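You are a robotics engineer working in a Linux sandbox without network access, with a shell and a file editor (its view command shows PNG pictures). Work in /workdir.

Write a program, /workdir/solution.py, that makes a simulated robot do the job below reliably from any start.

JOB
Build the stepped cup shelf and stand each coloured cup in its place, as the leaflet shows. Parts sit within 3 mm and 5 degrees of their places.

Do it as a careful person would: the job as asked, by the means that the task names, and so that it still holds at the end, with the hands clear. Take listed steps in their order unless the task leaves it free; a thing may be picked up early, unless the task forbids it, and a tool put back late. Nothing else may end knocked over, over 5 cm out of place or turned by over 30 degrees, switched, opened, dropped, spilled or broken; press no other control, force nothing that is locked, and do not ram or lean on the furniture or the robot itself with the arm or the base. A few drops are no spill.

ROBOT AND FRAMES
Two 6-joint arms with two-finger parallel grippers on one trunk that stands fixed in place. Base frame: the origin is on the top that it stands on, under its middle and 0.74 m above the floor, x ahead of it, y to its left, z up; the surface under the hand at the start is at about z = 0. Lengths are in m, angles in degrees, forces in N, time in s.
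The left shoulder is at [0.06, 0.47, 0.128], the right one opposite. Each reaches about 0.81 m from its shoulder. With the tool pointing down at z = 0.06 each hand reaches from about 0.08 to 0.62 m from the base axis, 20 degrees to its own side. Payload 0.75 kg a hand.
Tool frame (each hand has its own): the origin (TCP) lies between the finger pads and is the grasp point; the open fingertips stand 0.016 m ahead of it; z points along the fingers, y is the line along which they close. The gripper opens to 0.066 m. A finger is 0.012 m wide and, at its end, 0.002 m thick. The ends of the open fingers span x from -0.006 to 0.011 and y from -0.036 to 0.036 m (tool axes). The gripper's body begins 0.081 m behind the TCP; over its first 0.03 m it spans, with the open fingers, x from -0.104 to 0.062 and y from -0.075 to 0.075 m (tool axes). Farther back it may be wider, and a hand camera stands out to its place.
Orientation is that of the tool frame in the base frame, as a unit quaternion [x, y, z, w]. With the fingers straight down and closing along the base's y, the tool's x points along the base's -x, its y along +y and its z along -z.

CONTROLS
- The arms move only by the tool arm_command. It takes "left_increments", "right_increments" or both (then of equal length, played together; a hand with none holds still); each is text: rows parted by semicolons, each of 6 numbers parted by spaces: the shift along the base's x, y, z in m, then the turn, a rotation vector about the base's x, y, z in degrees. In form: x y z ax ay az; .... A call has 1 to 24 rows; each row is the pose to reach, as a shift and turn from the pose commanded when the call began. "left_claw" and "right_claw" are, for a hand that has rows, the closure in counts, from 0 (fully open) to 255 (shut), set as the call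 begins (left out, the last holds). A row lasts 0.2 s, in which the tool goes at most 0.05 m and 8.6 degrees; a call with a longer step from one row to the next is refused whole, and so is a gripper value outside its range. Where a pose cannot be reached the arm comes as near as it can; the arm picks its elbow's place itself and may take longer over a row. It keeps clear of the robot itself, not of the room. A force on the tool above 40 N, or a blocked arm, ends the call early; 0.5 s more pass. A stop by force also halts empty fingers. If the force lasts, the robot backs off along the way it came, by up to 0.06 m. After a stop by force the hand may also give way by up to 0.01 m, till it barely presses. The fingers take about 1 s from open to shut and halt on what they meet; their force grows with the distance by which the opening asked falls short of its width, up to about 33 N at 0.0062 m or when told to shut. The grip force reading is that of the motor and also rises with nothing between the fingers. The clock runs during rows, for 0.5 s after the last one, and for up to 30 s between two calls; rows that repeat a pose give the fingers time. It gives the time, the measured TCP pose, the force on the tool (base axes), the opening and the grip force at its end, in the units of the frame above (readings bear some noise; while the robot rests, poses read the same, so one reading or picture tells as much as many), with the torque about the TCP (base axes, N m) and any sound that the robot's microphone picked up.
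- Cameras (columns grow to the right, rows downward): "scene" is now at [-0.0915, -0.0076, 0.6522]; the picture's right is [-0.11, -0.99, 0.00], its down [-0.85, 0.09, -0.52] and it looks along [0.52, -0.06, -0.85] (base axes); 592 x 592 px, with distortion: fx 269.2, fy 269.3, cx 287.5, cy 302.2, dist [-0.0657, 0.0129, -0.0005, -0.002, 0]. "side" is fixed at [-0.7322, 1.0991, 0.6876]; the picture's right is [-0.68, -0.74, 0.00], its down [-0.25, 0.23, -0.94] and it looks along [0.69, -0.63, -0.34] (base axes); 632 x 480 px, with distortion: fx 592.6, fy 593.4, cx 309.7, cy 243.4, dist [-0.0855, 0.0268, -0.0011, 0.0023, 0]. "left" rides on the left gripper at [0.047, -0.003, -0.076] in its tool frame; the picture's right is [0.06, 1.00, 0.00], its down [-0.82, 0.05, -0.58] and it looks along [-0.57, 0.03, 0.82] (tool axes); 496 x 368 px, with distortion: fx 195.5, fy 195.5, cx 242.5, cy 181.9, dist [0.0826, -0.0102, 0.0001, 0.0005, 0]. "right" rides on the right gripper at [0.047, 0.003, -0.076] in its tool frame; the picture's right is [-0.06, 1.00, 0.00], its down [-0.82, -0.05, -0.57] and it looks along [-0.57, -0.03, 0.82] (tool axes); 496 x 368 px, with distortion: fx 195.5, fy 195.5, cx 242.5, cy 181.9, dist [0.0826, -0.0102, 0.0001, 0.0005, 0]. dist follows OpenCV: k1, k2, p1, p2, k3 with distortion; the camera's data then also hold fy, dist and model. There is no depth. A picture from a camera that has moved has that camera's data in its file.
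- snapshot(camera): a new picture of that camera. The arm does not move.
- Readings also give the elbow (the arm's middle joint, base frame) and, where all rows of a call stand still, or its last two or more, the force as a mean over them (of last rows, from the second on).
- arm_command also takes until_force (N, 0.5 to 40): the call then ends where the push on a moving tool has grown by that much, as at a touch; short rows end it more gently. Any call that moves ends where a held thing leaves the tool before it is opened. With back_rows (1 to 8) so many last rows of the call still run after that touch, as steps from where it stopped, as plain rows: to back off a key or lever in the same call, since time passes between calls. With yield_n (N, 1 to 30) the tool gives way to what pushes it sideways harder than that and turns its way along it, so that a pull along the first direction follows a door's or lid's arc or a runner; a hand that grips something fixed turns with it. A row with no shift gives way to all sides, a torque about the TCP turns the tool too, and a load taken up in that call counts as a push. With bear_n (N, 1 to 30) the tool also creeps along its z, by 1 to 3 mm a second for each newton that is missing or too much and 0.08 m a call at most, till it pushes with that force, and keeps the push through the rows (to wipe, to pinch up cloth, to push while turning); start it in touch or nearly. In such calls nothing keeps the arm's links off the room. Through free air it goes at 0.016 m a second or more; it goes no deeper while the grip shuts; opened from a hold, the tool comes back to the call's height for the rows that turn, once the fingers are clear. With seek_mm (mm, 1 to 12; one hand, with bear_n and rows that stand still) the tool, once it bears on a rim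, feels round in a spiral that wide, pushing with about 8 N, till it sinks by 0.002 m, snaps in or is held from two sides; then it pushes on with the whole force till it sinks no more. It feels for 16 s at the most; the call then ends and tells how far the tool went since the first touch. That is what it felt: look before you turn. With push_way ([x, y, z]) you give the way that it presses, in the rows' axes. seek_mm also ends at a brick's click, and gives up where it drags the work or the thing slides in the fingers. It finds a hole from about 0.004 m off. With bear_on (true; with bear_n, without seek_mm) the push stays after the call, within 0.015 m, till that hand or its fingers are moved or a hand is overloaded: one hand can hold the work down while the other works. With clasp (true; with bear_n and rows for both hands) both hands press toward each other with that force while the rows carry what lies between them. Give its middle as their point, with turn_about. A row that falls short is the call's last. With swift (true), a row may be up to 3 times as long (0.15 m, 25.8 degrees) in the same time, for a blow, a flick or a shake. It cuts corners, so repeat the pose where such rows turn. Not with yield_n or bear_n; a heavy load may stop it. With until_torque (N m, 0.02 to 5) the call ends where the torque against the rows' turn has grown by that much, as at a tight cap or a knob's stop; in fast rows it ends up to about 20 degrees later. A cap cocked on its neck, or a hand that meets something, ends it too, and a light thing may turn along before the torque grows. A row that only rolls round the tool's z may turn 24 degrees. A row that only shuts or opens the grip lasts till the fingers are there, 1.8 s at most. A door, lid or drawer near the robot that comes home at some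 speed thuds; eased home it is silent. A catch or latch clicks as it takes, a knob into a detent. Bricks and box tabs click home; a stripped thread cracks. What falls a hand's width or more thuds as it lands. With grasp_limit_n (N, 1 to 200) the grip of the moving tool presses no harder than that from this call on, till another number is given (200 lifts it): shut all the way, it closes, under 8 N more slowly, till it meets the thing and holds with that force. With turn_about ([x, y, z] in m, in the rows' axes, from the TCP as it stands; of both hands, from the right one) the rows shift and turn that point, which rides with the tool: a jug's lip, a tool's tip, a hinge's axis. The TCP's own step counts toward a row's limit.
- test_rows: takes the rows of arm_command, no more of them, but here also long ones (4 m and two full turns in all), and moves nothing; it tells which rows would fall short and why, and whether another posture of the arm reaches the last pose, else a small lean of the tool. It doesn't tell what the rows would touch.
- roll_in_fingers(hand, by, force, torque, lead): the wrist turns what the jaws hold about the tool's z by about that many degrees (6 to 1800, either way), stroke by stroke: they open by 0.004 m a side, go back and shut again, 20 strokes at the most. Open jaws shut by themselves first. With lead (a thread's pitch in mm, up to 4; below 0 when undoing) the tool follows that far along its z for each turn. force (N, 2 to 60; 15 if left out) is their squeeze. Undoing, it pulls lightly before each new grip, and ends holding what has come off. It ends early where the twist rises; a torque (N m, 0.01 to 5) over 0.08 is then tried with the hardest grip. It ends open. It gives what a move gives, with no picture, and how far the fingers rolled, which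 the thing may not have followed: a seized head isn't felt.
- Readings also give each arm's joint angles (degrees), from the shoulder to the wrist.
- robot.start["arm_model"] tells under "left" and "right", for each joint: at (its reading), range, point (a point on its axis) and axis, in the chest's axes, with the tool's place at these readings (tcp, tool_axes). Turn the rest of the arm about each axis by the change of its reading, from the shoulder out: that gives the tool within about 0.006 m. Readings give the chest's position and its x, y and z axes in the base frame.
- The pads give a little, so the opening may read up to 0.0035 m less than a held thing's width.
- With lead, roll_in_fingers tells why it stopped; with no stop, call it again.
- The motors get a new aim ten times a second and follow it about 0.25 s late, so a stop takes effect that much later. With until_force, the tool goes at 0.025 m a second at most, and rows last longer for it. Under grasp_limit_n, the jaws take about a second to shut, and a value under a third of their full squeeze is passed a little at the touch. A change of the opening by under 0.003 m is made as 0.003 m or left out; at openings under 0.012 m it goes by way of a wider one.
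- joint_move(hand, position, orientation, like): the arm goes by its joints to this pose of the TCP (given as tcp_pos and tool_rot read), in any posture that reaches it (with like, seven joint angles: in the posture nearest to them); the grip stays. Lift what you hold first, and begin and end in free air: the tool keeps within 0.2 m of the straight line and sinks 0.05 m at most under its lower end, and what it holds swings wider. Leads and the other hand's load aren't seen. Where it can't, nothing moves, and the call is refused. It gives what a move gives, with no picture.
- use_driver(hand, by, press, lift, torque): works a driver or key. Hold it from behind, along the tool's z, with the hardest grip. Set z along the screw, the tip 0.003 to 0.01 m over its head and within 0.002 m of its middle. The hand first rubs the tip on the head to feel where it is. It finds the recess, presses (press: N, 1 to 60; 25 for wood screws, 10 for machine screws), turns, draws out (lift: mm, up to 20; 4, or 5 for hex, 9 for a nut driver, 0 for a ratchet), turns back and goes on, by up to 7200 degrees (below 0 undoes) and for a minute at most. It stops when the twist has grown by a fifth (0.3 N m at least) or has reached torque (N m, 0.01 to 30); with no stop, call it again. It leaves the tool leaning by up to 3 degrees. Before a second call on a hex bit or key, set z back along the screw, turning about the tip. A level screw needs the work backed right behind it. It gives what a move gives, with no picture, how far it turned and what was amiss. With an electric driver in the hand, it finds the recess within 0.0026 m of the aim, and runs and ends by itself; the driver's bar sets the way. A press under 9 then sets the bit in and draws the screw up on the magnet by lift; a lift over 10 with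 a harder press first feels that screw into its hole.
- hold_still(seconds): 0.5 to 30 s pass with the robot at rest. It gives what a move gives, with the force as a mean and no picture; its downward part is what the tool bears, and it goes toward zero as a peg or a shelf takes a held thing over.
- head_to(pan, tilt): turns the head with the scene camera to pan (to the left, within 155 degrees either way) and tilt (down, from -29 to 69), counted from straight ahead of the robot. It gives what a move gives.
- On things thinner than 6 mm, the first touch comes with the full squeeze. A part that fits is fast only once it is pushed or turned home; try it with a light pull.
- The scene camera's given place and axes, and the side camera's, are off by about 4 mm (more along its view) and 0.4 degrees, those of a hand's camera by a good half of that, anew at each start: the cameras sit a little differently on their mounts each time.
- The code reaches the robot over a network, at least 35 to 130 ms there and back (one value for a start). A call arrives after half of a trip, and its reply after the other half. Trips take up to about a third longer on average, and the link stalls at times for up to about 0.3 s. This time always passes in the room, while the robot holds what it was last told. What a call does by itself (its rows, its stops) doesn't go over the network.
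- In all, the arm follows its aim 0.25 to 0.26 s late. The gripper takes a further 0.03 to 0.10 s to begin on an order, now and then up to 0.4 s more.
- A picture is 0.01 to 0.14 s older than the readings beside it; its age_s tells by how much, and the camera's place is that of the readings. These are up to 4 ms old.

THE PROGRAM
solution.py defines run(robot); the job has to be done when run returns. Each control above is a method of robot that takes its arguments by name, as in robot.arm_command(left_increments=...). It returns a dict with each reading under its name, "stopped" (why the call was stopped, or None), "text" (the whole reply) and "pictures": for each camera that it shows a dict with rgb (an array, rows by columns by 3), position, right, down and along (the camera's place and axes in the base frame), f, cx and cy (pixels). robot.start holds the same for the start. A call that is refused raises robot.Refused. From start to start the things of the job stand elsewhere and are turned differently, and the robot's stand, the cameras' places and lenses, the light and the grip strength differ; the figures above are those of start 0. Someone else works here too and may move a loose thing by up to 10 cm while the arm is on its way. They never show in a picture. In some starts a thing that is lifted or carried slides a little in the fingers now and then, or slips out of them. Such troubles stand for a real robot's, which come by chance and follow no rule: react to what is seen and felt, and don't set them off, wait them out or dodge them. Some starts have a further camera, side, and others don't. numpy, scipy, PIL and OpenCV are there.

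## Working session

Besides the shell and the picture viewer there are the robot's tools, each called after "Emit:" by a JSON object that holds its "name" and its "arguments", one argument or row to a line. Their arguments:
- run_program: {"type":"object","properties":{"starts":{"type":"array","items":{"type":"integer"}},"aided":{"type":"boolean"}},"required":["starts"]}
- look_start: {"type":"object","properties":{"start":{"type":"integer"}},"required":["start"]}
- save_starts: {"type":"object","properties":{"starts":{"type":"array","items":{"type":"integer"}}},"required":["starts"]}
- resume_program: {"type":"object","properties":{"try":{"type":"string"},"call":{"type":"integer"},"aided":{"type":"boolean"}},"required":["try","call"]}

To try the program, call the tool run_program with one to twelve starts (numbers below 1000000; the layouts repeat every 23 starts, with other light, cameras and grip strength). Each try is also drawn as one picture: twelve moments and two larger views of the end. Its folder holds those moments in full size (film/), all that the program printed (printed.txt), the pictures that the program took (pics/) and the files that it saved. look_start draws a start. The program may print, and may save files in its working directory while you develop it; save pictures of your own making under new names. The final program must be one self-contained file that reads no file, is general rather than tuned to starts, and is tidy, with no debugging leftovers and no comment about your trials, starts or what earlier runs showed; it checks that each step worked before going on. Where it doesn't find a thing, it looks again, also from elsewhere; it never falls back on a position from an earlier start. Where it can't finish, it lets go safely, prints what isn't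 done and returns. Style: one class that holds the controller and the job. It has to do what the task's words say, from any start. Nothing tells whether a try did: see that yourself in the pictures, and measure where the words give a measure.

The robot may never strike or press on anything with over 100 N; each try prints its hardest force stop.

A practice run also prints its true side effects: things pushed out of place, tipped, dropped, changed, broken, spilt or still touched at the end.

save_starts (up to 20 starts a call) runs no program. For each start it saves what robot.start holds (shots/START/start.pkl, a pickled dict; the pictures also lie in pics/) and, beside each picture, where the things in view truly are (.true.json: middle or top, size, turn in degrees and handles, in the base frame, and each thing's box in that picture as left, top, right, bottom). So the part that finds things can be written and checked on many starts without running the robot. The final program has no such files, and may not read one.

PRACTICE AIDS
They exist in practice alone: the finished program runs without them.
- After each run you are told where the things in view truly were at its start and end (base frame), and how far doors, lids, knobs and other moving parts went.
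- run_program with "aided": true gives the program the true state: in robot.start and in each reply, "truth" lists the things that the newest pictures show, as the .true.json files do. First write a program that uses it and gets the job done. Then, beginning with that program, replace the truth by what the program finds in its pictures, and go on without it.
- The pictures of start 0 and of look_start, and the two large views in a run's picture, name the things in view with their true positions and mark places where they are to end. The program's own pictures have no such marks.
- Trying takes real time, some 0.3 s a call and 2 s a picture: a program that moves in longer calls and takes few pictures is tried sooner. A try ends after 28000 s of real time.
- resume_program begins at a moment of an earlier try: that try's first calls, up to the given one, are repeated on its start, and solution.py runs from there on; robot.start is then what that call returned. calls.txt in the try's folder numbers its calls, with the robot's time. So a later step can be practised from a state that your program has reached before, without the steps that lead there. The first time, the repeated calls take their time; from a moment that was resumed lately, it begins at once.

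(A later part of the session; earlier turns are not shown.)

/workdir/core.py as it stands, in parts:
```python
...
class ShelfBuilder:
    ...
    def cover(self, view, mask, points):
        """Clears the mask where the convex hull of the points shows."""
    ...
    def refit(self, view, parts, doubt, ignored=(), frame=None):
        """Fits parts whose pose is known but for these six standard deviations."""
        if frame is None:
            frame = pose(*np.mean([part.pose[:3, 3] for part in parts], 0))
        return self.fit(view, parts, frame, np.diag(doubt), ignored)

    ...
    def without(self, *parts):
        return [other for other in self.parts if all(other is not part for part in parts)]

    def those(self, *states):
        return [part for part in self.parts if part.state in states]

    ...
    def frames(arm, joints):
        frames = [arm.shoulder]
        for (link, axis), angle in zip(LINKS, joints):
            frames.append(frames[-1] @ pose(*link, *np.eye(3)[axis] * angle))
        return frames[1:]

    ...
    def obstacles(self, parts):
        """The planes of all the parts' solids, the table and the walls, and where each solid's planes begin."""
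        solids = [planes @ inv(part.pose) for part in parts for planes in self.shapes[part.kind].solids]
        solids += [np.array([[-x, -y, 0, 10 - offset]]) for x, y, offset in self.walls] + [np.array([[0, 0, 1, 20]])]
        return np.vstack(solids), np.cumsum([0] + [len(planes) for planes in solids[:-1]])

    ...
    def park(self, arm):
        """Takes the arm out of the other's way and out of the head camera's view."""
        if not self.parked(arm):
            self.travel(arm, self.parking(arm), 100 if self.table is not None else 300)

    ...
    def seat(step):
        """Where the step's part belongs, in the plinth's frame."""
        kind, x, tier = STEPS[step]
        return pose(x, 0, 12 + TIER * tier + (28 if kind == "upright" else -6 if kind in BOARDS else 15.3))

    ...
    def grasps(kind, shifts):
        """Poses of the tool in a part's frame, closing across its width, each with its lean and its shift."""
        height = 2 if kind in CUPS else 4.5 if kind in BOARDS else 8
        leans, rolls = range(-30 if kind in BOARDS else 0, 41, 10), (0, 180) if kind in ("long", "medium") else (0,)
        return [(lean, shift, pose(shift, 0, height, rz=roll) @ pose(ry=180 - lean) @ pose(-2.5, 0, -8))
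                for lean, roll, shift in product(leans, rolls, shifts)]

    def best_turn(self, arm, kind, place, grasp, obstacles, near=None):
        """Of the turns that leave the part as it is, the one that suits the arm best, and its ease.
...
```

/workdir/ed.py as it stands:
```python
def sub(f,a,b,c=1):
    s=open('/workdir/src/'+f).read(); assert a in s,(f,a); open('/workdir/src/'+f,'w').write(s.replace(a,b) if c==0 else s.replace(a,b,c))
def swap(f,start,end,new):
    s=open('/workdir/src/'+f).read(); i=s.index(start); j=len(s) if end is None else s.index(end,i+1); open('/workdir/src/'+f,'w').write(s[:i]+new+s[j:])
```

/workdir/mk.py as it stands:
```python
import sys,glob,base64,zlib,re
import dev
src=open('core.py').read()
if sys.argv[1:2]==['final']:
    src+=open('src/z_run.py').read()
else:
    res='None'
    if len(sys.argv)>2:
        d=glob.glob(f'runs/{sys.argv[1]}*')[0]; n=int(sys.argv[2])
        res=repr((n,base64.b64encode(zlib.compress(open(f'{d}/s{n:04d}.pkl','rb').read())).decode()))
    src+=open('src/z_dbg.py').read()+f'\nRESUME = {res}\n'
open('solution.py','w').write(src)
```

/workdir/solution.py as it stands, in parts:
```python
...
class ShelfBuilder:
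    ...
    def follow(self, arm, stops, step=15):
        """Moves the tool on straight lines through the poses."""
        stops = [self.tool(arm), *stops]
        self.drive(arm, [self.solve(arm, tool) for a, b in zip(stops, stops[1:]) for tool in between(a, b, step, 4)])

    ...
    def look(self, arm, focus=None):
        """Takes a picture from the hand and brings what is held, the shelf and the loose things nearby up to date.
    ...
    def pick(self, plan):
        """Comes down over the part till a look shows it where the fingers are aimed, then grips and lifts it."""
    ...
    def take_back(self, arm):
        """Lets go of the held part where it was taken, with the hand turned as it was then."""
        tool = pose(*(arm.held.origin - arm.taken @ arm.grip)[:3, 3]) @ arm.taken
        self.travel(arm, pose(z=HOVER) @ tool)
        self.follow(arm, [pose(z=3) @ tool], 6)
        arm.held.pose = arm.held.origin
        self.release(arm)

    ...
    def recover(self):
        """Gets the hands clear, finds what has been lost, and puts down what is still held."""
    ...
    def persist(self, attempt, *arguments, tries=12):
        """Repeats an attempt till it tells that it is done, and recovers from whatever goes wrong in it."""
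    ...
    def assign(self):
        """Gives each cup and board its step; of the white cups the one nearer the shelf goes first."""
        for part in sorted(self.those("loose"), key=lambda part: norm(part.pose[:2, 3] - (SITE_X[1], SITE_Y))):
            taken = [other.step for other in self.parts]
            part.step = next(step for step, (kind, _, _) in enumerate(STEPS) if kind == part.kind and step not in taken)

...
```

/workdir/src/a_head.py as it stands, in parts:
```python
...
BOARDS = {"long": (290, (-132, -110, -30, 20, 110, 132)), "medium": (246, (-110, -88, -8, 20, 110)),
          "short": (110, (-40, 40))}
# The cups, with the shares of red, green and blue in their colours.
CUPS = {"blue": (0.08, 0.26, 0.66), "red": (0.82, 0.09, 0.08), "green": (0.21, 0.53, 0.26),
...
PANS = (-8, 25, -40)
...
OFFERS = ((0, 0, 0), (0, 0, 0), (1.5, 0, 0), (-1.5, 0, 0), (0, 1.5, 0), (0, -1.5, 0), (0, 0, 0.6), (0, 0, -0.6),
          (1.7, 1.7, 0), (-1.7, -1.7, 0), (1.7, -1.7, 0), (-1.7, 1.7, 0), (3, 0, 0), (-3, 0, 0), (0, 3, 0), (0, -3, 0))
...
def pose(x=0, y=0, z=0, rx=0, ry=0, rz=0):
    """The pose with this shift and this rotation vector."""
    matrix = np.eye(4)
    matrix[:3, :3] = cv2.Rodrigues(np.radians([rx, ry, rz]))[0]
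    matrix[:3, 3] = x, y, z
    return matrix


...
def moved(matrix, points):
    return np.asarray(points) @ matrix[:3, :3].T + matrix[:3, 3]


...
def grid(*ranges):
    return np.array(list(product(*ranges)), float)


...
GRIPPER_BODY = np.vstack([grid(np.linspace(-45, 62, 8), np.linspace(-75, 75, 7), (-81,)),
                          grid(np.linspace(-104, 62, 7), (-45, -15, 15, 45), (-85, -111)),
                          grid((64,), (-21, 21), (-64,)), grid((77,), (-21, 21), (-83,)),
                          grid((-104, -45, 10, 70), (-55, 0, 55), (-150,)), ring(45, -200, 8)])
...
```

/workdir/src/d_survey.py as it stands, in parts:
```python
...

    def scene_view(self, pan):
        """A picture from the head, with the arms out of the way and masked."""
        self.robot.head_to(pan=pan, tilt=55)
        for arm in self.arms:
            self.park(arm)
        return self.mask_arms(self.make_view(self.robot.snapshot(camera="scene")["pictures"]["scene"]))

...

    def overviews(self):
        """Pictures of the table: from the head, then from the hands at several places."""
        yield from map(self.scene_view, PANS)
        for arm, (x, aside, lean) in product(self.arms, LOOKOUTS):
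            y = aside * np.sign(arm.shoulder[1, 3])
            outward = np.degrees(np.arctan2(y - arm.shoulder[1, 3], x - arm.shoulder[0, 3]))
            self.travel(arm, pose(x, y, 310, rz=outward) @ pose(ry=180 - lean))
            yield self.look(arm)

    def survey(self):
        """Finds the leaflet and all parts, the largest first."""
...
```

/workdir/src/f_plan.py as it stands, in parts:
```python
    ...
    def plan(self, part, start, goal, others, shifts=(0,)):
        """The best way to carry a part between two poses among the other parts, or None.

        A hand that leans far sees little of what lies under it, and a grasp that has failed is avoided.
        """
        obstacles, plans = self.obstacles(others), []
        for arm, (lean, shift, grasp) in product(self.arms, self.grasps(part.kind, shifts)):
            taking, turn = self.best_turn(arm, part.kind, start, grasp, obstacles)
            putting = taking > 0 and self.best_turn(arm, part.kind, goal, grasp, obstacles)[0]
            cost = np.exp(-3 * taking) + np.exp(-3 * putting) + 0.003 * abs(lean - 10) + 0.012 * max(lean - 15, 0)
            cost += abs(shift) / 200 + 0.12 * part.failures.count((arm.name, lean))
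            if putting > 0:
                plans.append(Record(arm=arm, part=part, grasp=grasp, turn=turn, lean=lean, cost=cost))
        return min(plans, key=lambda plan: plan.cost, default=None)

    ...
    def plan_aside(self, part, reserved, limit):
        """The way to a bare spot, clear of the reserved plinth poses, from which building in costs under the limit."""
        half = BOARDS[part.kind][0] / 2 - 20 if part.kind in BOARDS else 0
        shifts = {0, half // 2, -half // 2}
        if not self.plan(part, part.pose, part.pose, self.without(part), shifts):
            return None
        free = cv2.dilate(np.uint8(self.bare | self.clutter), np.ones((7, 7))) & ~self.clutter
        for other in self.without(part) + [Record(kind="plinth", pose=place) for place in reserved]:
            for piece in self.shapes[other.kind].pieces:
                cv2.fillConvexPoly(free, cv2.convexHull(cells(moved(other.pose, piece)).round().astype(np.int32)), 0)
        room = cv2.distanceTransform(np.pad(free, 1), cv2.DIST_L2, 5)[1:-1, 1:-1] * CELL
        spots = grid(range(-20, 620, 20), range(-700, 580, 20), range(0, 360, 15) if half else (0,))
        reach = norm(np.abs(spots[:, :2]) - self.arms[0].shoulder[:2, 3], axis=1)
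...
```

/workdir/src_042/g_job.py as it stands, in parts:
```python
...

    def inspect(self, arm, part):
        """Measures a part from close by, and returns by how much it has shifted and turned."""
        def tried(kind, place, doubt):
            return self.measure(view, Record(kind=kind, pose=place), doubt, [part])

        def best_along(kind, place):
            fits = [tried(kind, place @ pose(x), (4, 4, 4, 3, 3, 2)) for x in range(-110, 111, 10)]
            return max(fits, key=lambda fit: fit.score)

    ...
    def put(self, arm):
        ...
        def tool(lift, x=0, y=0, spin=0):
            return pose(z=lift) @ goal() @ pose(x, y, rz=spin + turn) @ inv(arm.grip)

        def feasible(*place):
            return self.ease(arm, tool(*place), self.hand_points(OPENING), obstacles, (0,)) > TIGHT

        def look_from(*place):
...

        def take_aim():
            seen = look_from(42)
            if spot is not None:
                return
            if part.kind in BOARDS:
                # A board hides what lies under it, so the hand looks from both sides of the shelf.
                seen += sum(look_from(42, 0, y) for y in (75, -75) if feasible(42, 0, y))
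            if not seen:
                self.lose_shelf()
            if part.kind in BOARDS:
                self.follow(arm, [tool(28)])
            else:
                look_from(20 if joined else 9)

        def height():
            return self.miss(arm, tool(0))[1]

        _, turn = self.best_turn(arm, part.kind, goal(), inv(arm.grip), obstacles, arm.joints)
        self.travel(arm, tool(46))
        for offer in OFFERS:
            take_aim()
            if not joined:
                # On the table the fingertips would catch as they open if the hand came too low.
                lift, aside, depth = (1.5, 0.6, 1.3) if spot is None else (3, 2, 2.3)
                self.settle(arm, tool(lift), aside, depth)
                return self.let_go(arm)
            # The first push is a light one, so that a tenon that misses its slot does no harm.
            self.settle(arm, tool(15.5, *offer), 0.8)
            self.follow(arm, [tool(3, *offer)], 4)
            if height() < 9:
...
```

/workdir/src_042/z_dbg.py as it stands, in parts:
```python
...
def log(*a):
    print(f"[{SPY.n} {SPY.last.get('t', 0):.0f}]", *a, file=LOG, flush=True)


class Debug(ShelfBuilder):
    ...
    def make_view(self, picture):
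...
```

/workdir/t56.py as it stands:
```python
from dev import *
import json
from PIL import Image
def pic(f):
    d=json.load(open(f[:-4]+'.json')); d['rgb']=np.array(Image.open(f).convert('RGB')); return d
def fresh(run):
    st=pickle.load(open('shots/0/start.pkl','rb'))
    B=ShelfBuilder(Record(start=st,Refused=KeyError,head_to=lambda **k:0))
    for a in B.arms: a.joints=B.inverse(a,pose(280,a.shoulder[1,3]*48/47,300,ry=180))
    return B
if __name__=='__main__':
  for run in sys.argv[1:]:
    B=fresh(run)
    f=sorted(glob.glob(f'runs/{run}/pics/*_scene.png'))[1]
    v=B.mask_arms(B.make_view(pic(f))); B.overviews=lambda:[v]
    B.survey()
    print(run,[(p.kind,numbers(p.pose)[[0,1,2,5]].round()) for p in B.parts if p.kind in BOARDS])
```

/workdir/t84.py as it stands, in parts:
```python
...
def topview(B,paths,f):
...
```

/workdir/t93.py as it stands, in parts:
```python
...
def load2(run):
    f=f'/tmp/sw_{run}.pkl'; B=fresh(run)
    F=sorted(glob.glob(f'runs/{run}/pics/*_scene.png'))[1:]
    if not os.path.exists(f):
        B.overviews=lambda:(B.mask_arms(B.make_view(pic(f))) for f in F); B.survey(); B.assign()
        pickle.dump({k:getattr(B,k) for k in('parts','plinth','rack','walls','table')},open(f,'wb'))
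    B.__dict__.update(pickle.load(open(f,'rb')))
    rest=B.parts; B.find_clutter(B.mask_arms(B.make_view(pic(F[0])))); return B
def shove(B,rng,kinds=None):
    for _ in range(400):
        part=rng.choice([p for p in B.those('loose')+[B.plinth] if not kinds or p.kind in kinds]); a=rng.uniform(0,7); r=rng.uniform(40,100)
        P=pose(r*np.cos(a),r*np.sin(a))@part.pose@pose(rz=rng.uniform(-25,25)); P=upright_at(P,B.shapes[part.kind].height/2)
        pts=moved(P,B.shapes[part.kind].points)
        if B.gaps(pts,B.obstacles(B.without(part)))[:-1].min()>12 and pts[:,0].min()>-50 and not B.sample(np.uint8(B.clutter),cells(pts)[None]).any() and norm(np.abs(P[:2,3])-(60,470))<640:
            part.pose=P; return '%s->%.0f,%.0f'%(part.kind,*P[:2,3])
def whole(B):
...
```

```bash
cd /workdir && export OMP_NUM_THREADS=1 OPENBLAS_NUM_THREADS=1; pkill -f t93.py; cat > t94.py <<'E'
from t93 import *
from t84 import topview
run=sys.argv[1]; B=load2(run)
if len(sys.argv)>2: print(shove(B,np.random.default_rng(int(run[9:])+1000*int(sys.argv[2])),sys.argv[3:]))
topview(B,[],'v/a.png'); print(whole(B)); topview(B,[],'v/b.png')
cv2.imwrite('v/m.png',np.hstack([cv2.imread('v/a.png'),cv2.imread('v/b.png')])[::1,::1])
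for p in B.those('loose'):
    obs=B.obstacles(B.without(p)); print(p.kind,p.step,p.pose[:3,3].round())
    for arm in B.arms:
        print('  ',arm.name,' '.join('%d:%.1f/%.1f'%(lean,B.best_turn(arm,p.kind,p.pose,g,obs)[0],B.best_turn(arm,p.kind,B.plinth.pose@B.seat(p.step),g,obs)[0]) for lean,s,g in B.grasps(p.kind,(0,))))
    if len(sys.argv)<9 and p.step==min(q.step for q in B.those('loose')): break
E
python3 t94.py 041_start212 | tail -4; grep -E "PICK (green|white|yellow|red)" runs/041_start212/log.txt
```

```text
   right 0:-1.7/-1.7 10:-1.7/-1.7 20:-1.7/-1.4 30:-1.7/1.0 40:-1.7/1.0
green 9 [184. 372.  16.]
   left 0:-0.4/0.5 10:-0.2/0.4 20:-0.2/0.2 30:-0.2/0.1 40:-0.2/0.1
   right 0:-1.7/-1.7 10:-1.7/-1.7 20:-1.7/0.2 30:-1.7/0.1 40:-1.7/0.1
[196 331] PICK white left lean 0 cost 0.40 [256.5 276.3  14. ]
[513 694] PICK green left lean 0 cost 0.35 [183.7 372.3  15.7]
[533 739] PICK green left lean 0 cost 0.58 [169.8 110.3 106.8]
[555 778] PICK yellow left lean 0 cost 0.37 [303.5 121.6  14. ]
[562 796] PICK yellow right lean 10 cost 0.40 [302.   54.1  15.8]
[584 843] PICK yellow right lean 0 cost 0.53 [175.8  -2.3 107.1]
[665 879] PICK white left lean 10 cost 0.62 [ 64.7 314.4  15.4]
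[792 1164] PICK red left lean 0 cost 0.36 [336.1 450.4  15.6]
[842 1272] PICK white right lean 10 cost 0.37 [  40.5 -120.    19.4]
```

```bash
cd /workdir && export OMP_NUM_THREADS=1 OPENBLAS_NUM_THREADS=1; sed -i 's/>185+m/>140+m/' t83.py; (nohup python3 t93.py 0 all > /tmp/o0.txt 2>&1 &) ; (nohup python3 t93.py 1 all > /tmp/o1.txt 2>&1 &); sleep 570; cat /tmp/o0.txt /tmp/o1.txt
```

```text
042_start241 11  g y R>13(tw0) => 180 50 90 | w worst 0.38 35s
042_start239 9  L>13(tw0) => 202 30 -89 |  worst 0.43 14s
042_start237 7  L r w w L>13(tw0) R>13(tw0) => 159 30 -90 |  worst 0.37 48s
042_start235 5  b L>13(tw1) => 160 50 90 |  worst 0.48 19s
042_start233 3  S b L>13(tw0) R>13(tw0) => 199 30 -90 | y worst 0.34 36s
042_start231 1  L w L>13(tw0) R>13(tw0) => 199 30 -90 | r worst 0.38 34s
041_start220 13  g L>13(tw1) R>13(tw0) => 179 30 -90 | w worst 0.37 31s
041_start213 6  y w R>13(tw1) L>13(tw0) => 161 30 -90 | g worst 0.34 30s
041_start209 2  S b y L>13(tw0) R>13(tw0) => 199 30 -90 | w worst 0.43 40s
041_start203 19  g L>13(tw1) R>13(tw0) => 199 50 90 | M worst 0.47 35s
035_start199 15  r g y R>13(tw0) L>13(tw0) => 199 50 90 | L worst 0.47 50s
035_start183 22  L r g y L>13(tw0) => 205 30 -88 |  worst 0.33 48s
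035_start181 20  L b y R>13(tw0) L>13(tw0) => 180 30 -90 |  worst 0.34 37s
035_start179 18  g y w R>11(tw1) R>13(tw0) => 180 30 -90 |  worst 0.40 90s
042_start240 10  g y w L>13(tw0) => 200 30 -90 |  worst 0.33 32s
042_start238 8  L r y L>13(tw1) R>13(tw0) => 161 30 -90 | S worst 0.47 36s
042_start236 6  y w R>13(tw0) L>13(tw0) => 161 30 -90 | g worst 0.34 29s
042_start234 4  b r w L>13(tw0) R>13(tw0) => 199 30 -90 |  worst 0.36 34s
042_start232 2  S b y L>13(tw0) R>13(tw0) => 199 30 -90 | w worst 0.45 44s
042_start230 0  g w L>13(tw1) R>13(tw0) => 199 30 -90 |  worst 0.37 30s
041_start215 8  L r y L>13(tw1) R>13(tw0) => 181 30 -90 | S worst 0.47 33s
041_start212 5  b L>13(tw1) => 180 50 90 |  worst 0.38 20s
041_start207 0  g w L>13(tw1) => 176 52 80 | b worst 0.39 34s
041_start202 18  w R>10(tw1) R>13(tw0) => 160 30 -90 | S worst 0.33 40s
035_start197 13  g L>13(tw1) R>13(tw0) => 179 30 -90 | w worst 0.34 44s
035_start182 21  S w R>13(tw0) L>13(tw0) => 199 30 -90 |  worst 0.33 34s
035_start180 19  g L>13(tw1) R>13(tw0) => 199 50 90 | M worst 0.47 36s
035_start178 17  b R>13(tw0) L>13(tw0) => 199 30 -90 | w worst 0.33 35s
035_start175 14  S R>13(tw0) L>13(tw0) => 199 30 -90 |  worst 0.33 38s
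```

```bash
cd /workdir && export OMP_NUM_THREADS=1 OPENBLAS_NUM_THREADS=1; cat > e1.py <<'E'
from ed import *
swap('d_survey.py','''    def scene_view(self, pan):''','''    def overviews(self):''','''    def head_view(self, pan):
        self.robot.head_to(pan=pan, tilt=55)
        return self.mask_arms(self.make_view(self.robot.snapshot(camera="scene")["pictures"]["scene"]))

    def mask_arms(self, view):
        for arm in self.arms:
            joints = [frame[:3, 3] for frame in self.frames(arm, arm.joints)]
            for start, end in zip(joints[1:], joints[2:]):
                self.cover(view, view.free, np.vstack([point + grid(*[(-30, 30)] * 3) for point in (start, end)]))
            self.cover(view, view.free, moved(self.tool(arm), GRIPPER_BODY))
        return view

    def head_sees_shelf(self):
        """Whether the head's picture shows the shelf where it is thought to be."""
        result = self.refit(self.head_view(PANS[0]), self.those("built"), (6, 6, 3, 0.4, 0.4, 1.5))
        return result.match > 0.25 and norm(result.state) < 4

''')
sub('d_survey.py','''        yield from map(self.scene_view, PANS)
''','''        for pan in PANS:
            for arm in self.arms:
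                self.park(arm)
            yield self.head_view(pan)
''')
swap('g_job.py','''        def take_aim():''','''            if not seen:''','''        def take_aim(again):
            seen = look_from(42)
            if spot is not None:
                return
            # A board hides what lies under it. Where the head leaves a doubt, the hand looks from both sides.
            if part.kind in BOARDS and not again and self.head_sees_shelf():
                seen = True
            elif part.kind in BOARDS:
                seen += sum(look_from(42, 0, y) for y in (75, -75) if feasible(42, 0, y))
''')
sub('g_job.py','''        for offer in OFFERS:
            take_aim()
''','''        for again, offer in enumerate(OFFERS):
            take_aim(again)
''')
sub('z_dbg.py','''    def inspect(self, arm, part):''','''    def head_sees_shelf(self):
        r = super().head_sees_shelf(); f = self.lastview.fits[-1]
        log("HEAD", r, "m%.2f n%.0f" % (f.match, f.count), getattr(f, "state", None))
        return r

    def inspect(self, arm, part):''')
E
python3 e1.py; grep -n "scene_view" src/*.py; grep -n "head_to" -B3 -A3 src/d_survey.py | head -20; cat ed.py; head -12 runs/042_start240/calls.txt
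```

```text
141-        self.bare = self.table & ~self.clutter & ~propped & shown(self.those("fixed", "racked"))
142-
143-    def head_view(self, pan):
144:        self.robot.head_to(pan=pan, tilt=55)
145-        return self.mask_arms(self.make_view(self.robot.snapshot(camera="scene")["pictures"]["scene"]))
146-
147-    def mask_arms(self, view):
def sub(f,a,b,c=1):
    s=open('/workdir/src/'+f).read(); assert a in s,(f,a); open('/workdir/src/'+f,'w').write(s.replace(a,b) if c==0 else s.replace(a,b,c))
def swap(f,start,end,new):
    s=open('/workdir/src/'+f).read(); i=s.index(start); j=len(s) if end is None else s.index(end,i+1); open('/workdir/src/'+f,'w').write(s[:i]+new+s[j:])
1 1.3 s head_to
2 6.8 s arm_command
3 12.0 s arm_command
4 17.4 s arm_command
5 18.2 s arm_command
6 18.3 s snapshot
7 30.3 s arm_command
8 31.1 s arm_command
9 31.2 s snapshot
10 36.4 s arm_command
11 36.5 s snapshot
12 42.1 s arm_command
```

```bash
cd /workdir && export OMP_NUM_THREADS=1 OPENBLAS_NUM_THREADS=1; cat > e1.py <<'E'
from ed import *
sub('d_survey.py','''    def head_view(self, pan):
        self.robot.head_to(pan=pan, tilt=55)
''','''    def head_view(self):
''')
sub('d_survey.py','''self.head_view(PANS[0])''','''self.head_view()''')
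sub('d_survey.py','''        for pan in PANS:
            for arm in self.arms:
                self.park(arm)
            yield self.head_view(pan)
''','''        for pan in PANS:
            self.robot.head_to(pan=pan, tilt=55)
            for arm in self.arms:
                self.park(arm)
            yield self.head_view()
''')
E
python3 e1.py; python3 mk.py; cat >> solution.py <<'E'

def build(self):
    self.survey(); self.assign()
    for arm in self.arms[::-1]: self.persist(self.calibrate, arm)
    self.site = self.plinth.pose
    for kind in ("medium", "long"):
        part = [p for p in self.parts if p.kind == kind][0]; half = BOARDS[kind][0] / 2 - 20
        for s in (half, 0.75 * half):
            plan = self.plan(part, part.pose, part.pose, self.without(part), (s, -s))
            if not plan: print(kind, s, "no plan"); continue
            try:
                self.pick(plan); arm = plan.arm
                for k in range(2):
                    self.look(arm)
                    t = min(SPY.truth, key=lambda t: norm(np.multiply(t["centre"], 1000) - part.pose[:3, 3]))
                    print(kind, s, arm.name, plan.lean, t["name"], "z", t["centre"][2], "tilt", t["tilt"], "est z %.0f tilt %.1f" % (part.pose[2, 3], np.degrees(norm(part.pose[:2, 2]))))
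                    if k == 0: self.follow(arm, [pose(z=40) @ self.tool(arm), pose(z=0) @ self.tool(arm)])
                self.take_back(arm)
            except RuntimeError as e:
                print(kind, s, e); self.recover()
Debug.build = build
check = lambda *a: None
E
```

```text
(no output)
```

Emit:
{"name": "run_program", "arguments": {
  "starts": [231,237],
  "aided": true
}}

```text
start 231: the program ran to its end; ended at 288 s after 204 calls; force stops 0; side effects: none; picture: runs/044_start231/film.png
truly, at the start (base frame, m): shelf plinth middle [0.32, -0.027, 0.012], turned -92.0 degrees; shelf upright middle [0.395, 0.34, 0.044], turned -87.0 degrees; shelf upright middle [0.397, 0.29, 0.044], turned -87.0 degrees; shelf upright middle [0.4, 0.24, 0.044], turned -87.0 degrees; glazed cup middle [0.604, 0.291, 0.015], turned 127.0 degrees; glazed cup middle [0.171, 0.091, 0.015], turned -159.0 degrees; long shelf board middle [0.158, -0.131, 0.006], turned -95.0 degrees; shelf upright middle [0.403, 0.19, 0.044], turned -87.0 degrees; shelf upright middle [0.482, 0.345, 0.044], turned -87.0 degrees; shelf upright middle [0.485, 0.295, 0.044], turned -87.0 degrees; glazed cup middle [0.268, 0.414, 0.015], turned 25.0 degrees; glazed cup middle [0.451, 0.027, 0.015], turned 59.0 degrees; medium shelf board middle [0.219, -0.43, 0.006], turned -93.0 degrees; shelf upright middle [0.488, 0.245, 0.044], turned -87.0 degrees; shelf upright middle [0.491, 0.195, 0.044], turned -87.0 degrees; glazed cup middle [0.22, 0.233, 0.015], turned 131.0 degrees
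truly, at the end (base frame, m): shelf plinth middle [0.32, -0.027, 0.012], turned -92.0 degrees; shelf upright middle [0.395, 0.34, 0.044], turned -87.0 degrees; shelf upright middle [0.397, 0.29, 0.044], turned -87.0 degrees; shelf upright middle [0.4, 0.24, 0.044], turned -87.0 degrees; glazed cup middle [0.604, 0.291, 0.015], turned 127.0 degrees; glazed cup middle [0.171, 0.091, 0.015], turned -159.0 degrees; long shelf board middle [0.162, -0.126, 0.006], turned -94.0 degrees; shelf upright middle [0.403, 0.19, 0.044], turned -87.0 degrees; shelf upright middle [0.482, 0.345, 0.044], turned -87.0 degrees; shelf upright middle [0.485, 0.295, 0.044], turned -87.0 degrees; glazed cup middle [0.268, 0.414, 0.015], turned 25.0 degrees; glazed cup middle [0.451, 0.027, 0.015], turned 59.0 degrees; medium shelf board middle [0.219, -0.431, 0.006], turned -93.0 degrees; shelf upright middle [0.488, 0.245, 0.044], turned -87.0 degrees; shelf upright middle [0.491, 0.195, 0.044], turned -87.0 degrees; glazed cup middle [0.22, 0.233, 0.015], turned 131.0 degrees
medium 103.0 right 10 medium shelf board z 0.056 tilt 1 est z 55 tilt 0.9
medium 103.0 right 10 medium shelf board z 0.054 tilt 0 est z 53 tilt 0.4
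medium 77.25 right 10 medium shelf board z 0.056 tilt 1 est z 55 tilt 1.1
medium 77.25 right 10 medium shelf board z 0.053 tilt 1 est z 53 tilt 0.8
long 125.0 left 10 long shelf board z 0.03 tilt 10 est z 29 tilt 9.7
long 125.0 left 10 long shelf board z 0.03 tilt 10 est z 28 tilt 9.8
long 93.75 left 10 long shelf board z 0.054 tilt 0 est z 52 tilt 0.5
long 93.75 left 10 long shelf board z 0.052 tilt 1 est z 50 tilt 0.9
Steps not done: 1 (upright), 2 (upright), 3 (upright), 4 (white), 5 (blue), 6 (long), 7 (upright), 8 (upright), 9 (upright), 10 (green), 11 (yellow), 12 (medium), 13 (upright), 14 (upright), 15 (red), 16 (short), 17 (white)
calls 204 t 287.6

start 237: the program ran to its end; ended at 233 s after 114 calls; force stops 0; side effects: none; picture: runs/044_start237/film.png
truly, at the start (base frame, m): shelf plinth middle [0.34, -0.05, 0.012], turned -90.0 degrees; shelf upright middle [0.362, 0.306, 0.044], turned -87.0 degrees; shelf upright middle [0.364, 0.256, 0.044], turned -87.0 degrees; shelf upright middle [0.367, 0.206, 0.044], turned -87.0 degrees; glazed cup middle [0.228, 0.339, 0.015], turned 56.0 degrees; glazed cup middle [0.148, 0.092, 0.015], turned -83.0 degrees; long shelf board middle [0.235, -0.258, 0.006], turned -88.0 degrees; shelf upright middle [0.369, 0.156, 0.044], turned -87.0 degrees; shelf upright middle [0.449, 0.311, 0.044], turned -87.0 degrees; shelf upright middle [0.452, 0.261, 0.044], turned -87.0 degrees; glazed cup middle [0.359, 0.411, 0.015], turned -155.0 degrees; glazed cup middle [0.125, 0.301, 0.015], turned -96.0 degrees; medium shelf board middle [0.438, -0.502, 0.013], turned -170.0 degrees; shelf upright middle [0.454, 0.211, 0.044], turned -87.0 degrees; shelf upright middle [0.457, 0.161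, 0.044], turned -87.0 degrees; glazed cup middle [0.225, -0.052, 0.015], turned -17.0 degrees
truly, at the end (base frame, m): shelf plinth middle [0.34, -0.05, 0.012], turned -90.0 degrees; shelf upright middle [0.362, 0.306, 0.044], turned -87.0 degrees; shelf upright middle [0.364, 0.256, 0.044], turned -87.0 degrees; shelf upright middle [0.367, 0.206, 0.044], turned -87.0 degrees; glazed cup middle [0.228, 0.339, 0.015], turned 56.0 degrees; glazed cup middle [0.148, 0.092, 0.015], turned -83.0 degrees; long shelf board middle [0.235, -0.258, 0.006], turned -88.0 degrees; shelf upright middle [0.369, 0.156, 0.044], turned -87.0 degrees; shelf upright middle [0.449, 0.311, 0.044], turned -87.0 degrees; shelf upright middle [0.452, 0.261, 0.044], turned -87.0 degrees; glazed cup middle [0.359, 0.411, 0.015], turned -155.0 degrees; glazed cup middle [0.125, 0.301, 0.015], turned -96.0 degrees; medium shelf board middle [0.438, -0.506, 0.012], turned -170.0 degrees; shelf upright middle [0.454, 0.211, 0.044], turned -87.0 degrees; shelf upright middle [0.457, 0.161, 0.044], turned -87.0 degrees; glazed cup middle [0.225, -0.052, 0.015], turned -17.0 degrees
medium 103.0 right 10 medium shelf board z 0.06 tilt 13 est z 60 tilt 12.2
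medium 103.0 right 10 medium shelf board z 0.056 tilt 13 est z 57 tilt 12.1
medium 77.25 right 10 medium shelf board z 0.062 tilt 12 est z 63 tilt 12.8
medium 77.25 right 10 medium shelf board z 0.06 tilt 13 est z 60 tilt 12.9
long 125.0 the long part lies otherwise than planned
long 93.75 the long part lies otherwise than planned
Steps not done: 1 (upright), 2 (upright), 3 (upright), 4 (white), 5 (blue), 6 (long), 7 (upright), 8 (upright), 9 (upright), 10 (green), 11 (yellow), 12 (medium), 13 (upright), 14 (upright), 15 (red), 16 (short), 17 (white)
calls 114 t 233.2
```

```bash
cd /workdir && export OMP_NUM_THREADS=1 OPENBLAS_NUM_THREADS=1; ./lg.sh 044_start237 90 114 "fit " | head -40; cat > e1.py <<'E'
from ed import *
sub('a_head.py','''# The cups, with the shares''','''# How far from its middle a board may be held without tipping in the fingers.
LEVERS = {"long": 85, "medium": 100, "short": 35}
# The cups, with the shares''')
sub('f_plan.py','''        shifts = {0, half // 2, -half // 2}
''','''        shifts = {side * shift for side in (1, -1) for shift in (0, half // 2, LEVERS.get(part.kind, 0))}
''')
sub('f_plan.py','''abs(shift) / 200''','''(shift / 110) ** 2''')
E
python3 e1.py; cat /tmp/o0.txt /tmp/o1.txt | wc -l; grep -hE "FAIL|LOOP|HIT|nosurvey|Error|worst (0\.[6-9]|[1-9])" /tmp/o0.txt /tmp/o1.txt
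```

```text
100 TEXT test_rows right hand would fall short: row 24 (row 24: the arm would meet the robot's body; short by 0.005 m and 0.0 degrees; no clear postur
103 TEXT test_rows right hand would fall short: row 24 (row 24: the arm would meet the robot's body; short by 0.018 m and 1.0 degrees; no clear postur
104 TEXT test_rows right hand would fall short: row 24 (row 24: the arm would meet the robot's body; short by 0.007 m and 0.0 degrees; no clear postur
105 PICK long right lean 10 cost 0.57 [237.3 -258.6 9.6]
107 travel right [239 -352.6 70.4]
108 look right shelf True off [-0.7 -0.3 0.3 0.2 0 0.1 0.3 0.1 0.4 -0.2 0.1 0] w65.9
108 plinth true-est [-2.2 -4.3 0 0.5]
108 inspect long [4.1 179.6]
108 RECOVER
109 claw (66,) w65.9 f 0.0
110 follow 1 miss [1.1 -1.4] F [0.2 -0.3 -3.7]
111 claw (66,) w65.9 f 0.1
113 travel right [280 -480 300]
114 FINAL [344.3 -52.3 12] -90.45944021993182
114 END cpu 58
46
```

```bash
cd /workdir && python3 mk.py && tail -3 solution.py
```

```text
    pickle.dump(SPY.calls, open("calls.pkl", "wb"))

RESUME = None
```

Emit:
{"name": "run_program", "arguments": {
  "starts": [231,235,204,210,214,222],
  "aided": true
}}

```text
start 231: the program ran to its end; ended at 1502 s after 840 calls; force stops 0; side effects: none; picture: runs/045_start231/film.png
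truly, at the start (base frame, m): shelf plinth middle [0.32, -0.027, 0.012], turned -92.0 degrees; shelf upright middle [0.395, 0.34, 0.044], turned -87.0 degrees; shelf upright middle [0.397, 0.29, 0.044], turned -87.0 degrees; shelf upright middle [0.4, 0.24, 0.044], turned -87.0 degrees; glazed cup middle [0.604, 0.291, 0.015], turned 127.0 degrees; glazed cup middle [0.171, 0.091, 0.015], turned -159.0 degrees; long shelf board middle [0.158, -0.131, 0.006], turned -95.0 degrees; shelf upright middle [0.403, 0.19, 0.044], turned -87.0 degrees; shelf upright middle [0.482, 0.345, 0.044], turned -87.0 degrees; shelf upright middle [0.485, 0.295, 0.044], turned -87.0 degrees; glazed cup middle [0.268, 0.414, 0.015], turned 25.0 degrees; glazed cup middle [0.451, 0.027, 0.015], turned 59.0 degrees; medium shelf board middle [0.219, -0.43, 0.006], turned -93.0 degrees; shelf upright middle [0.488, 0.245, 0.044], turned -87.0 degrees; shelf upright middle [0.491, 0.195, 0.044], turned -87.0 degrees; glazed cup middle [0.22, 0.233, 0.015], turned 131.0 degrees
truly, at the end (base frame, m): shelf plinth middle [0.205, 0.029, 0.012], turned -91.0 degrees; shelf upright middle [0.203, -0.081, 0.12], turned 89.0 degrees; shelf upright middle [0.203, -0.103, 0.052], turned 89.0 degrees; shelf upright middle [0.205, 0.059, 0.052], turned -91.0 degrees; glazed cup middle [0.206, 0.111, 0.039], turned 66.0 degrees; glazed cup middle [0.204, -0.021, 0.039], turned -157.0 degrees; long shelf board middle [0.205, 0.029, 0.086], turned -91.0 degrees; shelf upright middle [0.207, 0.161, 0.052], turned -91.0 degrees; shelf upright middle [0.206, 0.037, 0.188], turned -91.0 degrees; shelf upright middle [0.207, 0.117, 0.188], turned -91.0 degrees; glazed cup middle [0.207, 0.074,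 0.107], turned -34.0 degrees; glazed cup middle [0.204, -0.037, 0.107], turned -151.0 degrees; medium shelf board middle [0.205, 0.029, 0.154], turned -91.0 degrees; shelf upright middle [0.205, 0.009, 0.12], turned -91.0 degrees; shelf upright middle [0.207, 0.139, 0.12], turned -91.0 degrees; glazed cup middle [0.205, -0.036, 0.175], turned 174.0 degrees
[411] build 4 a finger came down on something beside blue part
The shelf is built, with the cups in their places.
worst cup 1.3 wood 0.9 tilt 0 built 17
calls 840 t 1502.1

start 235: the program ran to its end; ended at 1110 s after 802 calls; force stops 0; side effects: none; picture: runs/045_start235/film.png
truly, at the start (base frame, m): shelf plinth middle [0.244, -0.084, 0.012], turned 39.0 degrees; shelf upright middle [0.405, 0.324, 0.044], turned -83.0 degrees; shelf upright middle [0.411, 0.274, 0.044], turned -83.0 degrees; shelf upright middle [0.417, 0.224, 0.044], turned -83.0 degrees; glazed cup middle [0.212, 0.106, 0.015], turned -17.0 degrees; glazed cup middle [0.066, 0.316, 0.015], turned 154.0 degrees; long shelf board middle [0.32, -0.375, 0.018], turned -3.0 degrees; shelf upright middle [0.422, 0.175, 0.044], turned -83.0 degrees; shelf upright middle [0.493, 0.334, 0.044], turned -83.0 degrees; shelf upright middle [0.498, 0.284, 0.044], turned -83.0 degrees; glazed cup middle [0.305, 0.125, 0.015], turned -36.0 degrees; glazed cup middle [0.183, 0.38, 0.015], turned 29.0 degrees; medium shelf board middle [0.456, -0.475, 0.013], turned 5.0 degrees; shelf upright middle [0.504, 0.234, 0.044], turned -83.0 degrees; shelf upright middle [0.51, 0.185, 0.044], turned -83.0 degrees; glazed cup middle [0.34, 0.46, 0.015], turned 56.0 degrees
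truly, at the end (base frame, m): shelf plinth middle [0.16, 0.049, 0.012], turned 89.0 degrees; shelf upright middle [0.159, -0.061, 0.12], turned 89.0 degrees; shelf upright middle [0.163, 0.181, 0.052], turned -91.0 degrees; shelf upright middle [0.16, 0.019, 0.052], turned -91.0 degrees; glazed cup middle [0.159, -0.031, 0.039], turned -17.0 degrees; glazed cup middle [0.16, 0.002, 0.243], turned 96.0 degrees; long shelf board middle [0.161, 0.049, 0.086], turned 89.0 degrees; shelf upright middle [0.158, -0.083, 0.052], turned 89.0 degrees; shelf upright middle [0.161, 0.041, 0.188], turned -91.0 degrees; shelf upright middle [0.16, -0.039, 0.188], turned -91.0 degrees; glazed cup middle [0.161, 0.004, 0.107], turned -53.0 degrees; glazed cup middle [0.161, 0.114, 0.107], turned -16.0 degrees; medium shelf board middle [0.161, 0.049, 0.154], turned 89.0 degrees; shelf upright middle [0.163, 0.158, 0.12], turned -91.0 degrees; shelf upright middle [0.161, 0.068, 0.12], turned -91.0 degrees; glazed cup middle [0.162, 0.114, 0.175], turned -21.0 degrees
[736] build 15 right arm has stopped short: stopped in row 5 (right hand): held thing
The shelf is built, with the cups in their places.
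worst cup 1.7 wood 1.6 tilt 0 built 17
calls 802 t 1109.9

start 204: the program ran to its end; ended at 1172 s after 584 calls; force stops 0; side effects: none; picture: runs/045_start204/film.png
truly, at the start (base frame, m): shelf plinth middle [0.352, -0.029, 0.012], turned -90.0 degrees; shelf upright middle [0.396, 0.325, 0.044], turned -90.0 degrees; shelf upright middle [0.396, 0.275, 0.044], turned -90.0 degrees; shelf upright middle [0.396, 0.225, 0.044], turned -90.0 degrees; glazed cup middle [0.254, 0.026, 0.015], turned 89.0 degrees; glazed cup middle [0.293, 0.413, 0.015], turned 130.0 degrees; long shelf board middle [0.19, -0.179, 0.006], turned 85.0 degrees; shelf upright middle [0.396, 0.175, 0.044], turned -90.0 degrees; shelf upright middle [0.484, 0.325, 0.044], turned -90.0 degrees; shelf upright middle [0.484, 0.275, 0.044], turned -90.0 degrees; glazed cup middle [0.188, 0.02, 0.015], turned 1.0 degrees; glazed cup middle [0.444, 0.066, 0.015], turned -81.0 degrees; medium shelf board middle [0.482, -0.492, 0.006], turned -135.0 degrees; shelf upright middle [0.484, 0.225, 0.044], turned -90.0 degrees; shelf upright middle [0.484, 0.175, 0.044], turned -90.0 degrees; glazed cup middle [0.133, 0.308, 0.015], turned -7.0 degrees
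truly, at the end (base frame, m): shelf plinth middle [0.2, 0.032, 0.012], turned -91.0 degrees; shelf upright middle [0.2, -0.079, 0.12], turned -91.0 degrees; shelf upright middle [0.199, -0.1, 0.052], turned -91.0 degrees; shelf upright middle [0.201, 0.062, 0.052], turned -91.0 degrees; glazed cup middle [0.201, 0.113, 0.039], turned 60.0 degrees; glazed cup middle [0.201, 0.08, 0.243], turned 86.0 degrees; long shelf board middle [0.201, 0.031, 0.086], turned -90.0 degrees; shelf upright middle [0.202, 0.164, 0.052], turned -90.0 degrees; shelf upright middle [0.2, 0.04, 0.188], turned -90.0 degrees; shelf upright middle [0.201, 0.12, 0.188], turned -90.0 degrees; glazed cup middle [0.201, 0.077, 0.107], turned 0.0 degrees; glazed cup middle [0.2, -0.032, 0.107], turned -112.0 degrees; medium shelf board middle [0.2, 0.031, 0.154], turned -90.0 degrees; shelf upright middle [0.201, 0.011, 0.12], turned -90.0 degrees; shelf upright middle [0.202, 0.141, 0.12], turned -90.0 degrees; glazed cup middle [0.2, -0.033, 0.175], turned -128.0 degrees
The shelf is built, with the cups in their places.
worst cup 1.2 wood 1.6 tilt 0 built 17
calls 584 t 1172.1

start 210: the program ran to its end; ended at 1323 s after 805 calls; force stops 0; side effects: none; picture: runs/045_start210/film.png
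truly, at the start (base frame, m): shelf plinth middle [0.312, 0.018, 0.012], turned -95.0 degrees; shelf upright middle [0.368, 0.395, 0.044], turned -103.0 degrees; shelf upright middle [0.357, 0.346, 0.044], turned -103.0 degrees; shelf upright middle [0.346, 0.297, 0.044], turned -103.0 degrees; glazed cup middle [0.15, -0.037, 0.015], turned 123.0 degrees; glazed cup middle [0.338, 0.5, 0.015], turned 109.0 degrees; long shelf board middle [0.348, -0.312, 0.018], turned 4.0 degrees; shelf upright middle [0.335, 0.249, 0.044], turned -103.0 degrees; shelf upright middle [0.454, 0.375, 0.044], turned -103.0 degrees; shelf upright middle [0.443, 0.327, 0.044], turned -103.0 degrees; glazed cup middle [0.099, 0.15, 0.015], turned 105.0 degrees; glazed cup middle [0.208, 0.415, 0.015], turned -17.0 degrees; medium shelf board middle [0.317, -0.487, 0.014], turned -127.0 degrees; shelf upright middle [0.432, 0.278, 0.044], turned -103.0 degrees; shelf upright middle [0.421, 0.229, 0.044], turned -103.0 degrees; glazed cup middle [0.06, 0.222, 0.015], turned -154.0 degrees
truly, at the end (base frame, m): shelf plinth middle [0.206, 0.032, 0.012], turned -91.0 degrees; shelf upright middle [0.208, 0.119, 0.188], turned 89.0 degrees; shelf upright middle [0.206, 0.011, 0.12], turned 89.0 degrees; shelf upright middle [0.205, -0.101, 0.052], turned 89.0 degrees; glazed cup middle [0.207, 0.113, 0.039], turned 108.0 degrees; glazed cup middle [0.207, 0.079, 0.243], turned 32.0 degrees; long shelf board middle [0.206, 0.031, 0.086], turned -91.0 degrees; shelf upright middle [0.208, 0.163, 0.052], turned 89.0 degrees; shelf upright middle [0.207, 0.038, 0.188], turned -91.0 degrees; shelf upright middle [0.206, -0.079, 0.12], turned 89.0 degrees; glazed cup middle [0.206,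 0.075, 0.107], turned 119.0 degrees; glazed cup middle [0.206, -0.035, 0.107], turned -70.0 degrees; medium shelf board middle [0.207, 0.031, 0.154], turned -91.0 degrees; shelf upright middle [0.208, 0.141, 0.12], turned 89.0 degrees; shelf upright middle [0.206, 0.061, 0.052], turned 89.0 degrees; glazed cup middle [0.206, -0.034, 0.175], turned -52.0 degrees
The shelf is built, with the cups in their places.
worst cup 2.2 wood 2.2 tilt 0 built 17
calls 805 t 1322.9

start 214: the program ran to its end; ended at 1324 s after 660 calls; force stops 0; side effects: none; picture: runs/045_start214/film.png
truly, at the start (base frame, m): shelf plinth middle [0.34, -0.05, 0.012], turned -90.0 degrees; shelf upright middle [0.362, 0.306, 0.044], turned -87.0 degrees; shelf upright middle [0.364, 0.256, 0.044], turned -87.0 degrees; shelf upright middle [0.367, 0.206, 0.044], turned -87.0 degrees; glazed cup middle [0.228, 0.339, 0.015], turned 56.0 degrees; glazed cup middle [0.148, 0.092, 0.015], turned -83.0 degrees; long shelf board middle [0.235, -0.258, 0.006], turned -88.0 degrees; shelf upright middle [0.369, 0.156, 0.044], turned -87.0 degrees; shelf upright middle [0.449, 0.311, 0.044], turned -87.0 degrees; shelf upright middle [0.452, 0.261, 0.044], turned -87.0 degrees; glazed cup middle [0.359, 0.411, 0.015], turned -155.0 degrees; glazed cup middle [0.125, 0.301, 0.015], turned -96.0 degrees; medium shelf board middle [0.438, -0.502, 0.013], turned -170.0 degrees; shelf upright middle [0.454, 0.211, 0.044], turned -87.0 degrees; shelf upright middle [0.457, 0.161, 0.044], turned -87.0 degrees; glazed cup middle [0.225, -0.052, 0.015], turned -17.0 degrees
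truly, at the end (base frame, m): shelf plinth middle [0.19, 0.029, 0.012], turned -86.0 degrees; shelf upright middle [0.197, -0.082, 0.12], turned 94.0 degrees; shelf upright middle [0.198, -0.103, 0.052], turned 94.0 degrees; shelf upright middle [0.188, 0.058, 0.052], turned -86.0 degrees; glazed cup middle [0.184, 0.11, 0.039], turned 27.0 degrees; glazed cup middle [0.188, 0.076, 0.243], turned -37.0 degrees; long shelf board middle [0.19, 0.028, 0.086], turned -86.0 degrees; shelf upright middle [0.182, 0.16, 0.052], turned 94.0 degrees; shelf upright middle [0.19, 0.036, 0.188], turned 93.0 degrees; shelf upright middle [0.185, 0.116, 0.188], turned -87.0 degrees; glazed cup middle [0.188, 0.073, 0.107], turned 176.0 degrees; glazed cup middle [0.194, -0.037, 0.107], turned -107.0 degrees; medium shelf board middle [0.19, 0.028, 0.154], turned -87.0 degrees; shelf upright middle [0.191, 0.008, 0.12], turned -86.0 degrees; shelf upright middle [0.183, 0.138, 0.12], turned -86.0 degrees; glazed cup middle [0.194, -0.036, 0.175], turned 0.0 degrees
[50] slide long part has moved
[498] build 11 medium part lies otherwise than planned
[509] build 11 medium part lies otherwise than planned
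The shelf is built, with the cups in their places.
worst cup 1.3 wood 1.2 tilt 0 built 17
calls 660 t 1324.2

start 222: the program ran to its end; ended at 1426 s after 646 calls; force stops 0; side effects: none; picture: runs/045_start222/film.png
truly, at the start (base frame, m): shelf plinth middle [0.302, 0.041, 0.012], turned 94.0 degrees; shelf upright middle [0.363, 0.438, 0.044], turned -82.0 degrees; shelf upright middle [0.37, 0.389, 0.044], turned -82.0 degrees; shelf upright middle [0.377, 0.339, 0.044], turned -82.0 degrees; glazed cup middle [0.187, 0.292, 0.015], turned -126.0 degrees; glazed cup middle [0.103, 0.303, 0.015], turned 111.0 degrees; long shelf board middle [0.447, -0.272, 0.015], turned -178.0 degrees; shelf upright middle [0.384, 0.29, 0.044], turned -82.0 degrees; shelf upright middle [0.451, 0.45, 0.044], turned -82.0 degrees; shelf upright middle [0.457, 0.401, 0.044], turned -82.0 degrees; glazed cup middle [0.186, -0.041, 0.015], turned -11.0 degrees; glazed cup middle [0.162, 0.031, 0.015], turned -17.0 degrees; medium shelf board middle [0.349, -0.349, 0.018], turned -3.0 degrees; shelf upright middle [0.464, 0.351, 0.044], turned -82.0 degrees; shelf upright middle [0.471, 0.302, 0.044], turned -82.0 degrees; glazed cup middle [0.118, 0.123, 0.015], turned 69.0 degrees
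truly, at the end (base frame, m): shelf plinth middle [0.206, 0.052, 0.012], turned 91.0 degrees; shelf upright middle [0.205, 0.162, 0.12], turned -90.0 degrees; shelf upright middle [0.207, -0.058, 0.12], turned 90.0 degrees; shelf upright middle [0.206, 0.022, 0.052], turned -90.0 degrees; glazed cup middle [0.206, -0.029, 0.039], turned -142.0 degrees; glazed cup middle [0.205, 0.103, 0.039], turned 112.0 degrees; long shelf board middle [0.206, 0.052, 0.086], turned 90.0 degrees; shelf upright middle [0.207, -0.08, 0.052], turned -89.0 degrees; shelf upright middle [0.206, 0.044, 0.188], turned 90.0 degrees; shelf upright middle [0.207, -0.036, 0.188], turned 90.0 degrees; glazed cup middle [0.206, 0.007, 0.107], turned -11.0 degrees; glazed cup middle [0.205, 0.117, 0.107], turned -2.0 degrees; medium shelf board middle [0.206, 0.052, 0.154], turned 90.0 degrees; shelf upright middle [0.206, 0.072, 0.12], turned 90.0 degrees; shelf upright middle [0.205, 0.184, 0.052], turned -90.0 degrees; glazed cup middle [0.205, 0.118, 0.175], turned 55.0 degrees
[325] build 5 long part lies otherwise than planned
The shelf is built, with the cups in their places.
worst cup 1.1 wood 0.3 tilt 0 built 17
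calls 646 t 1426.1
```

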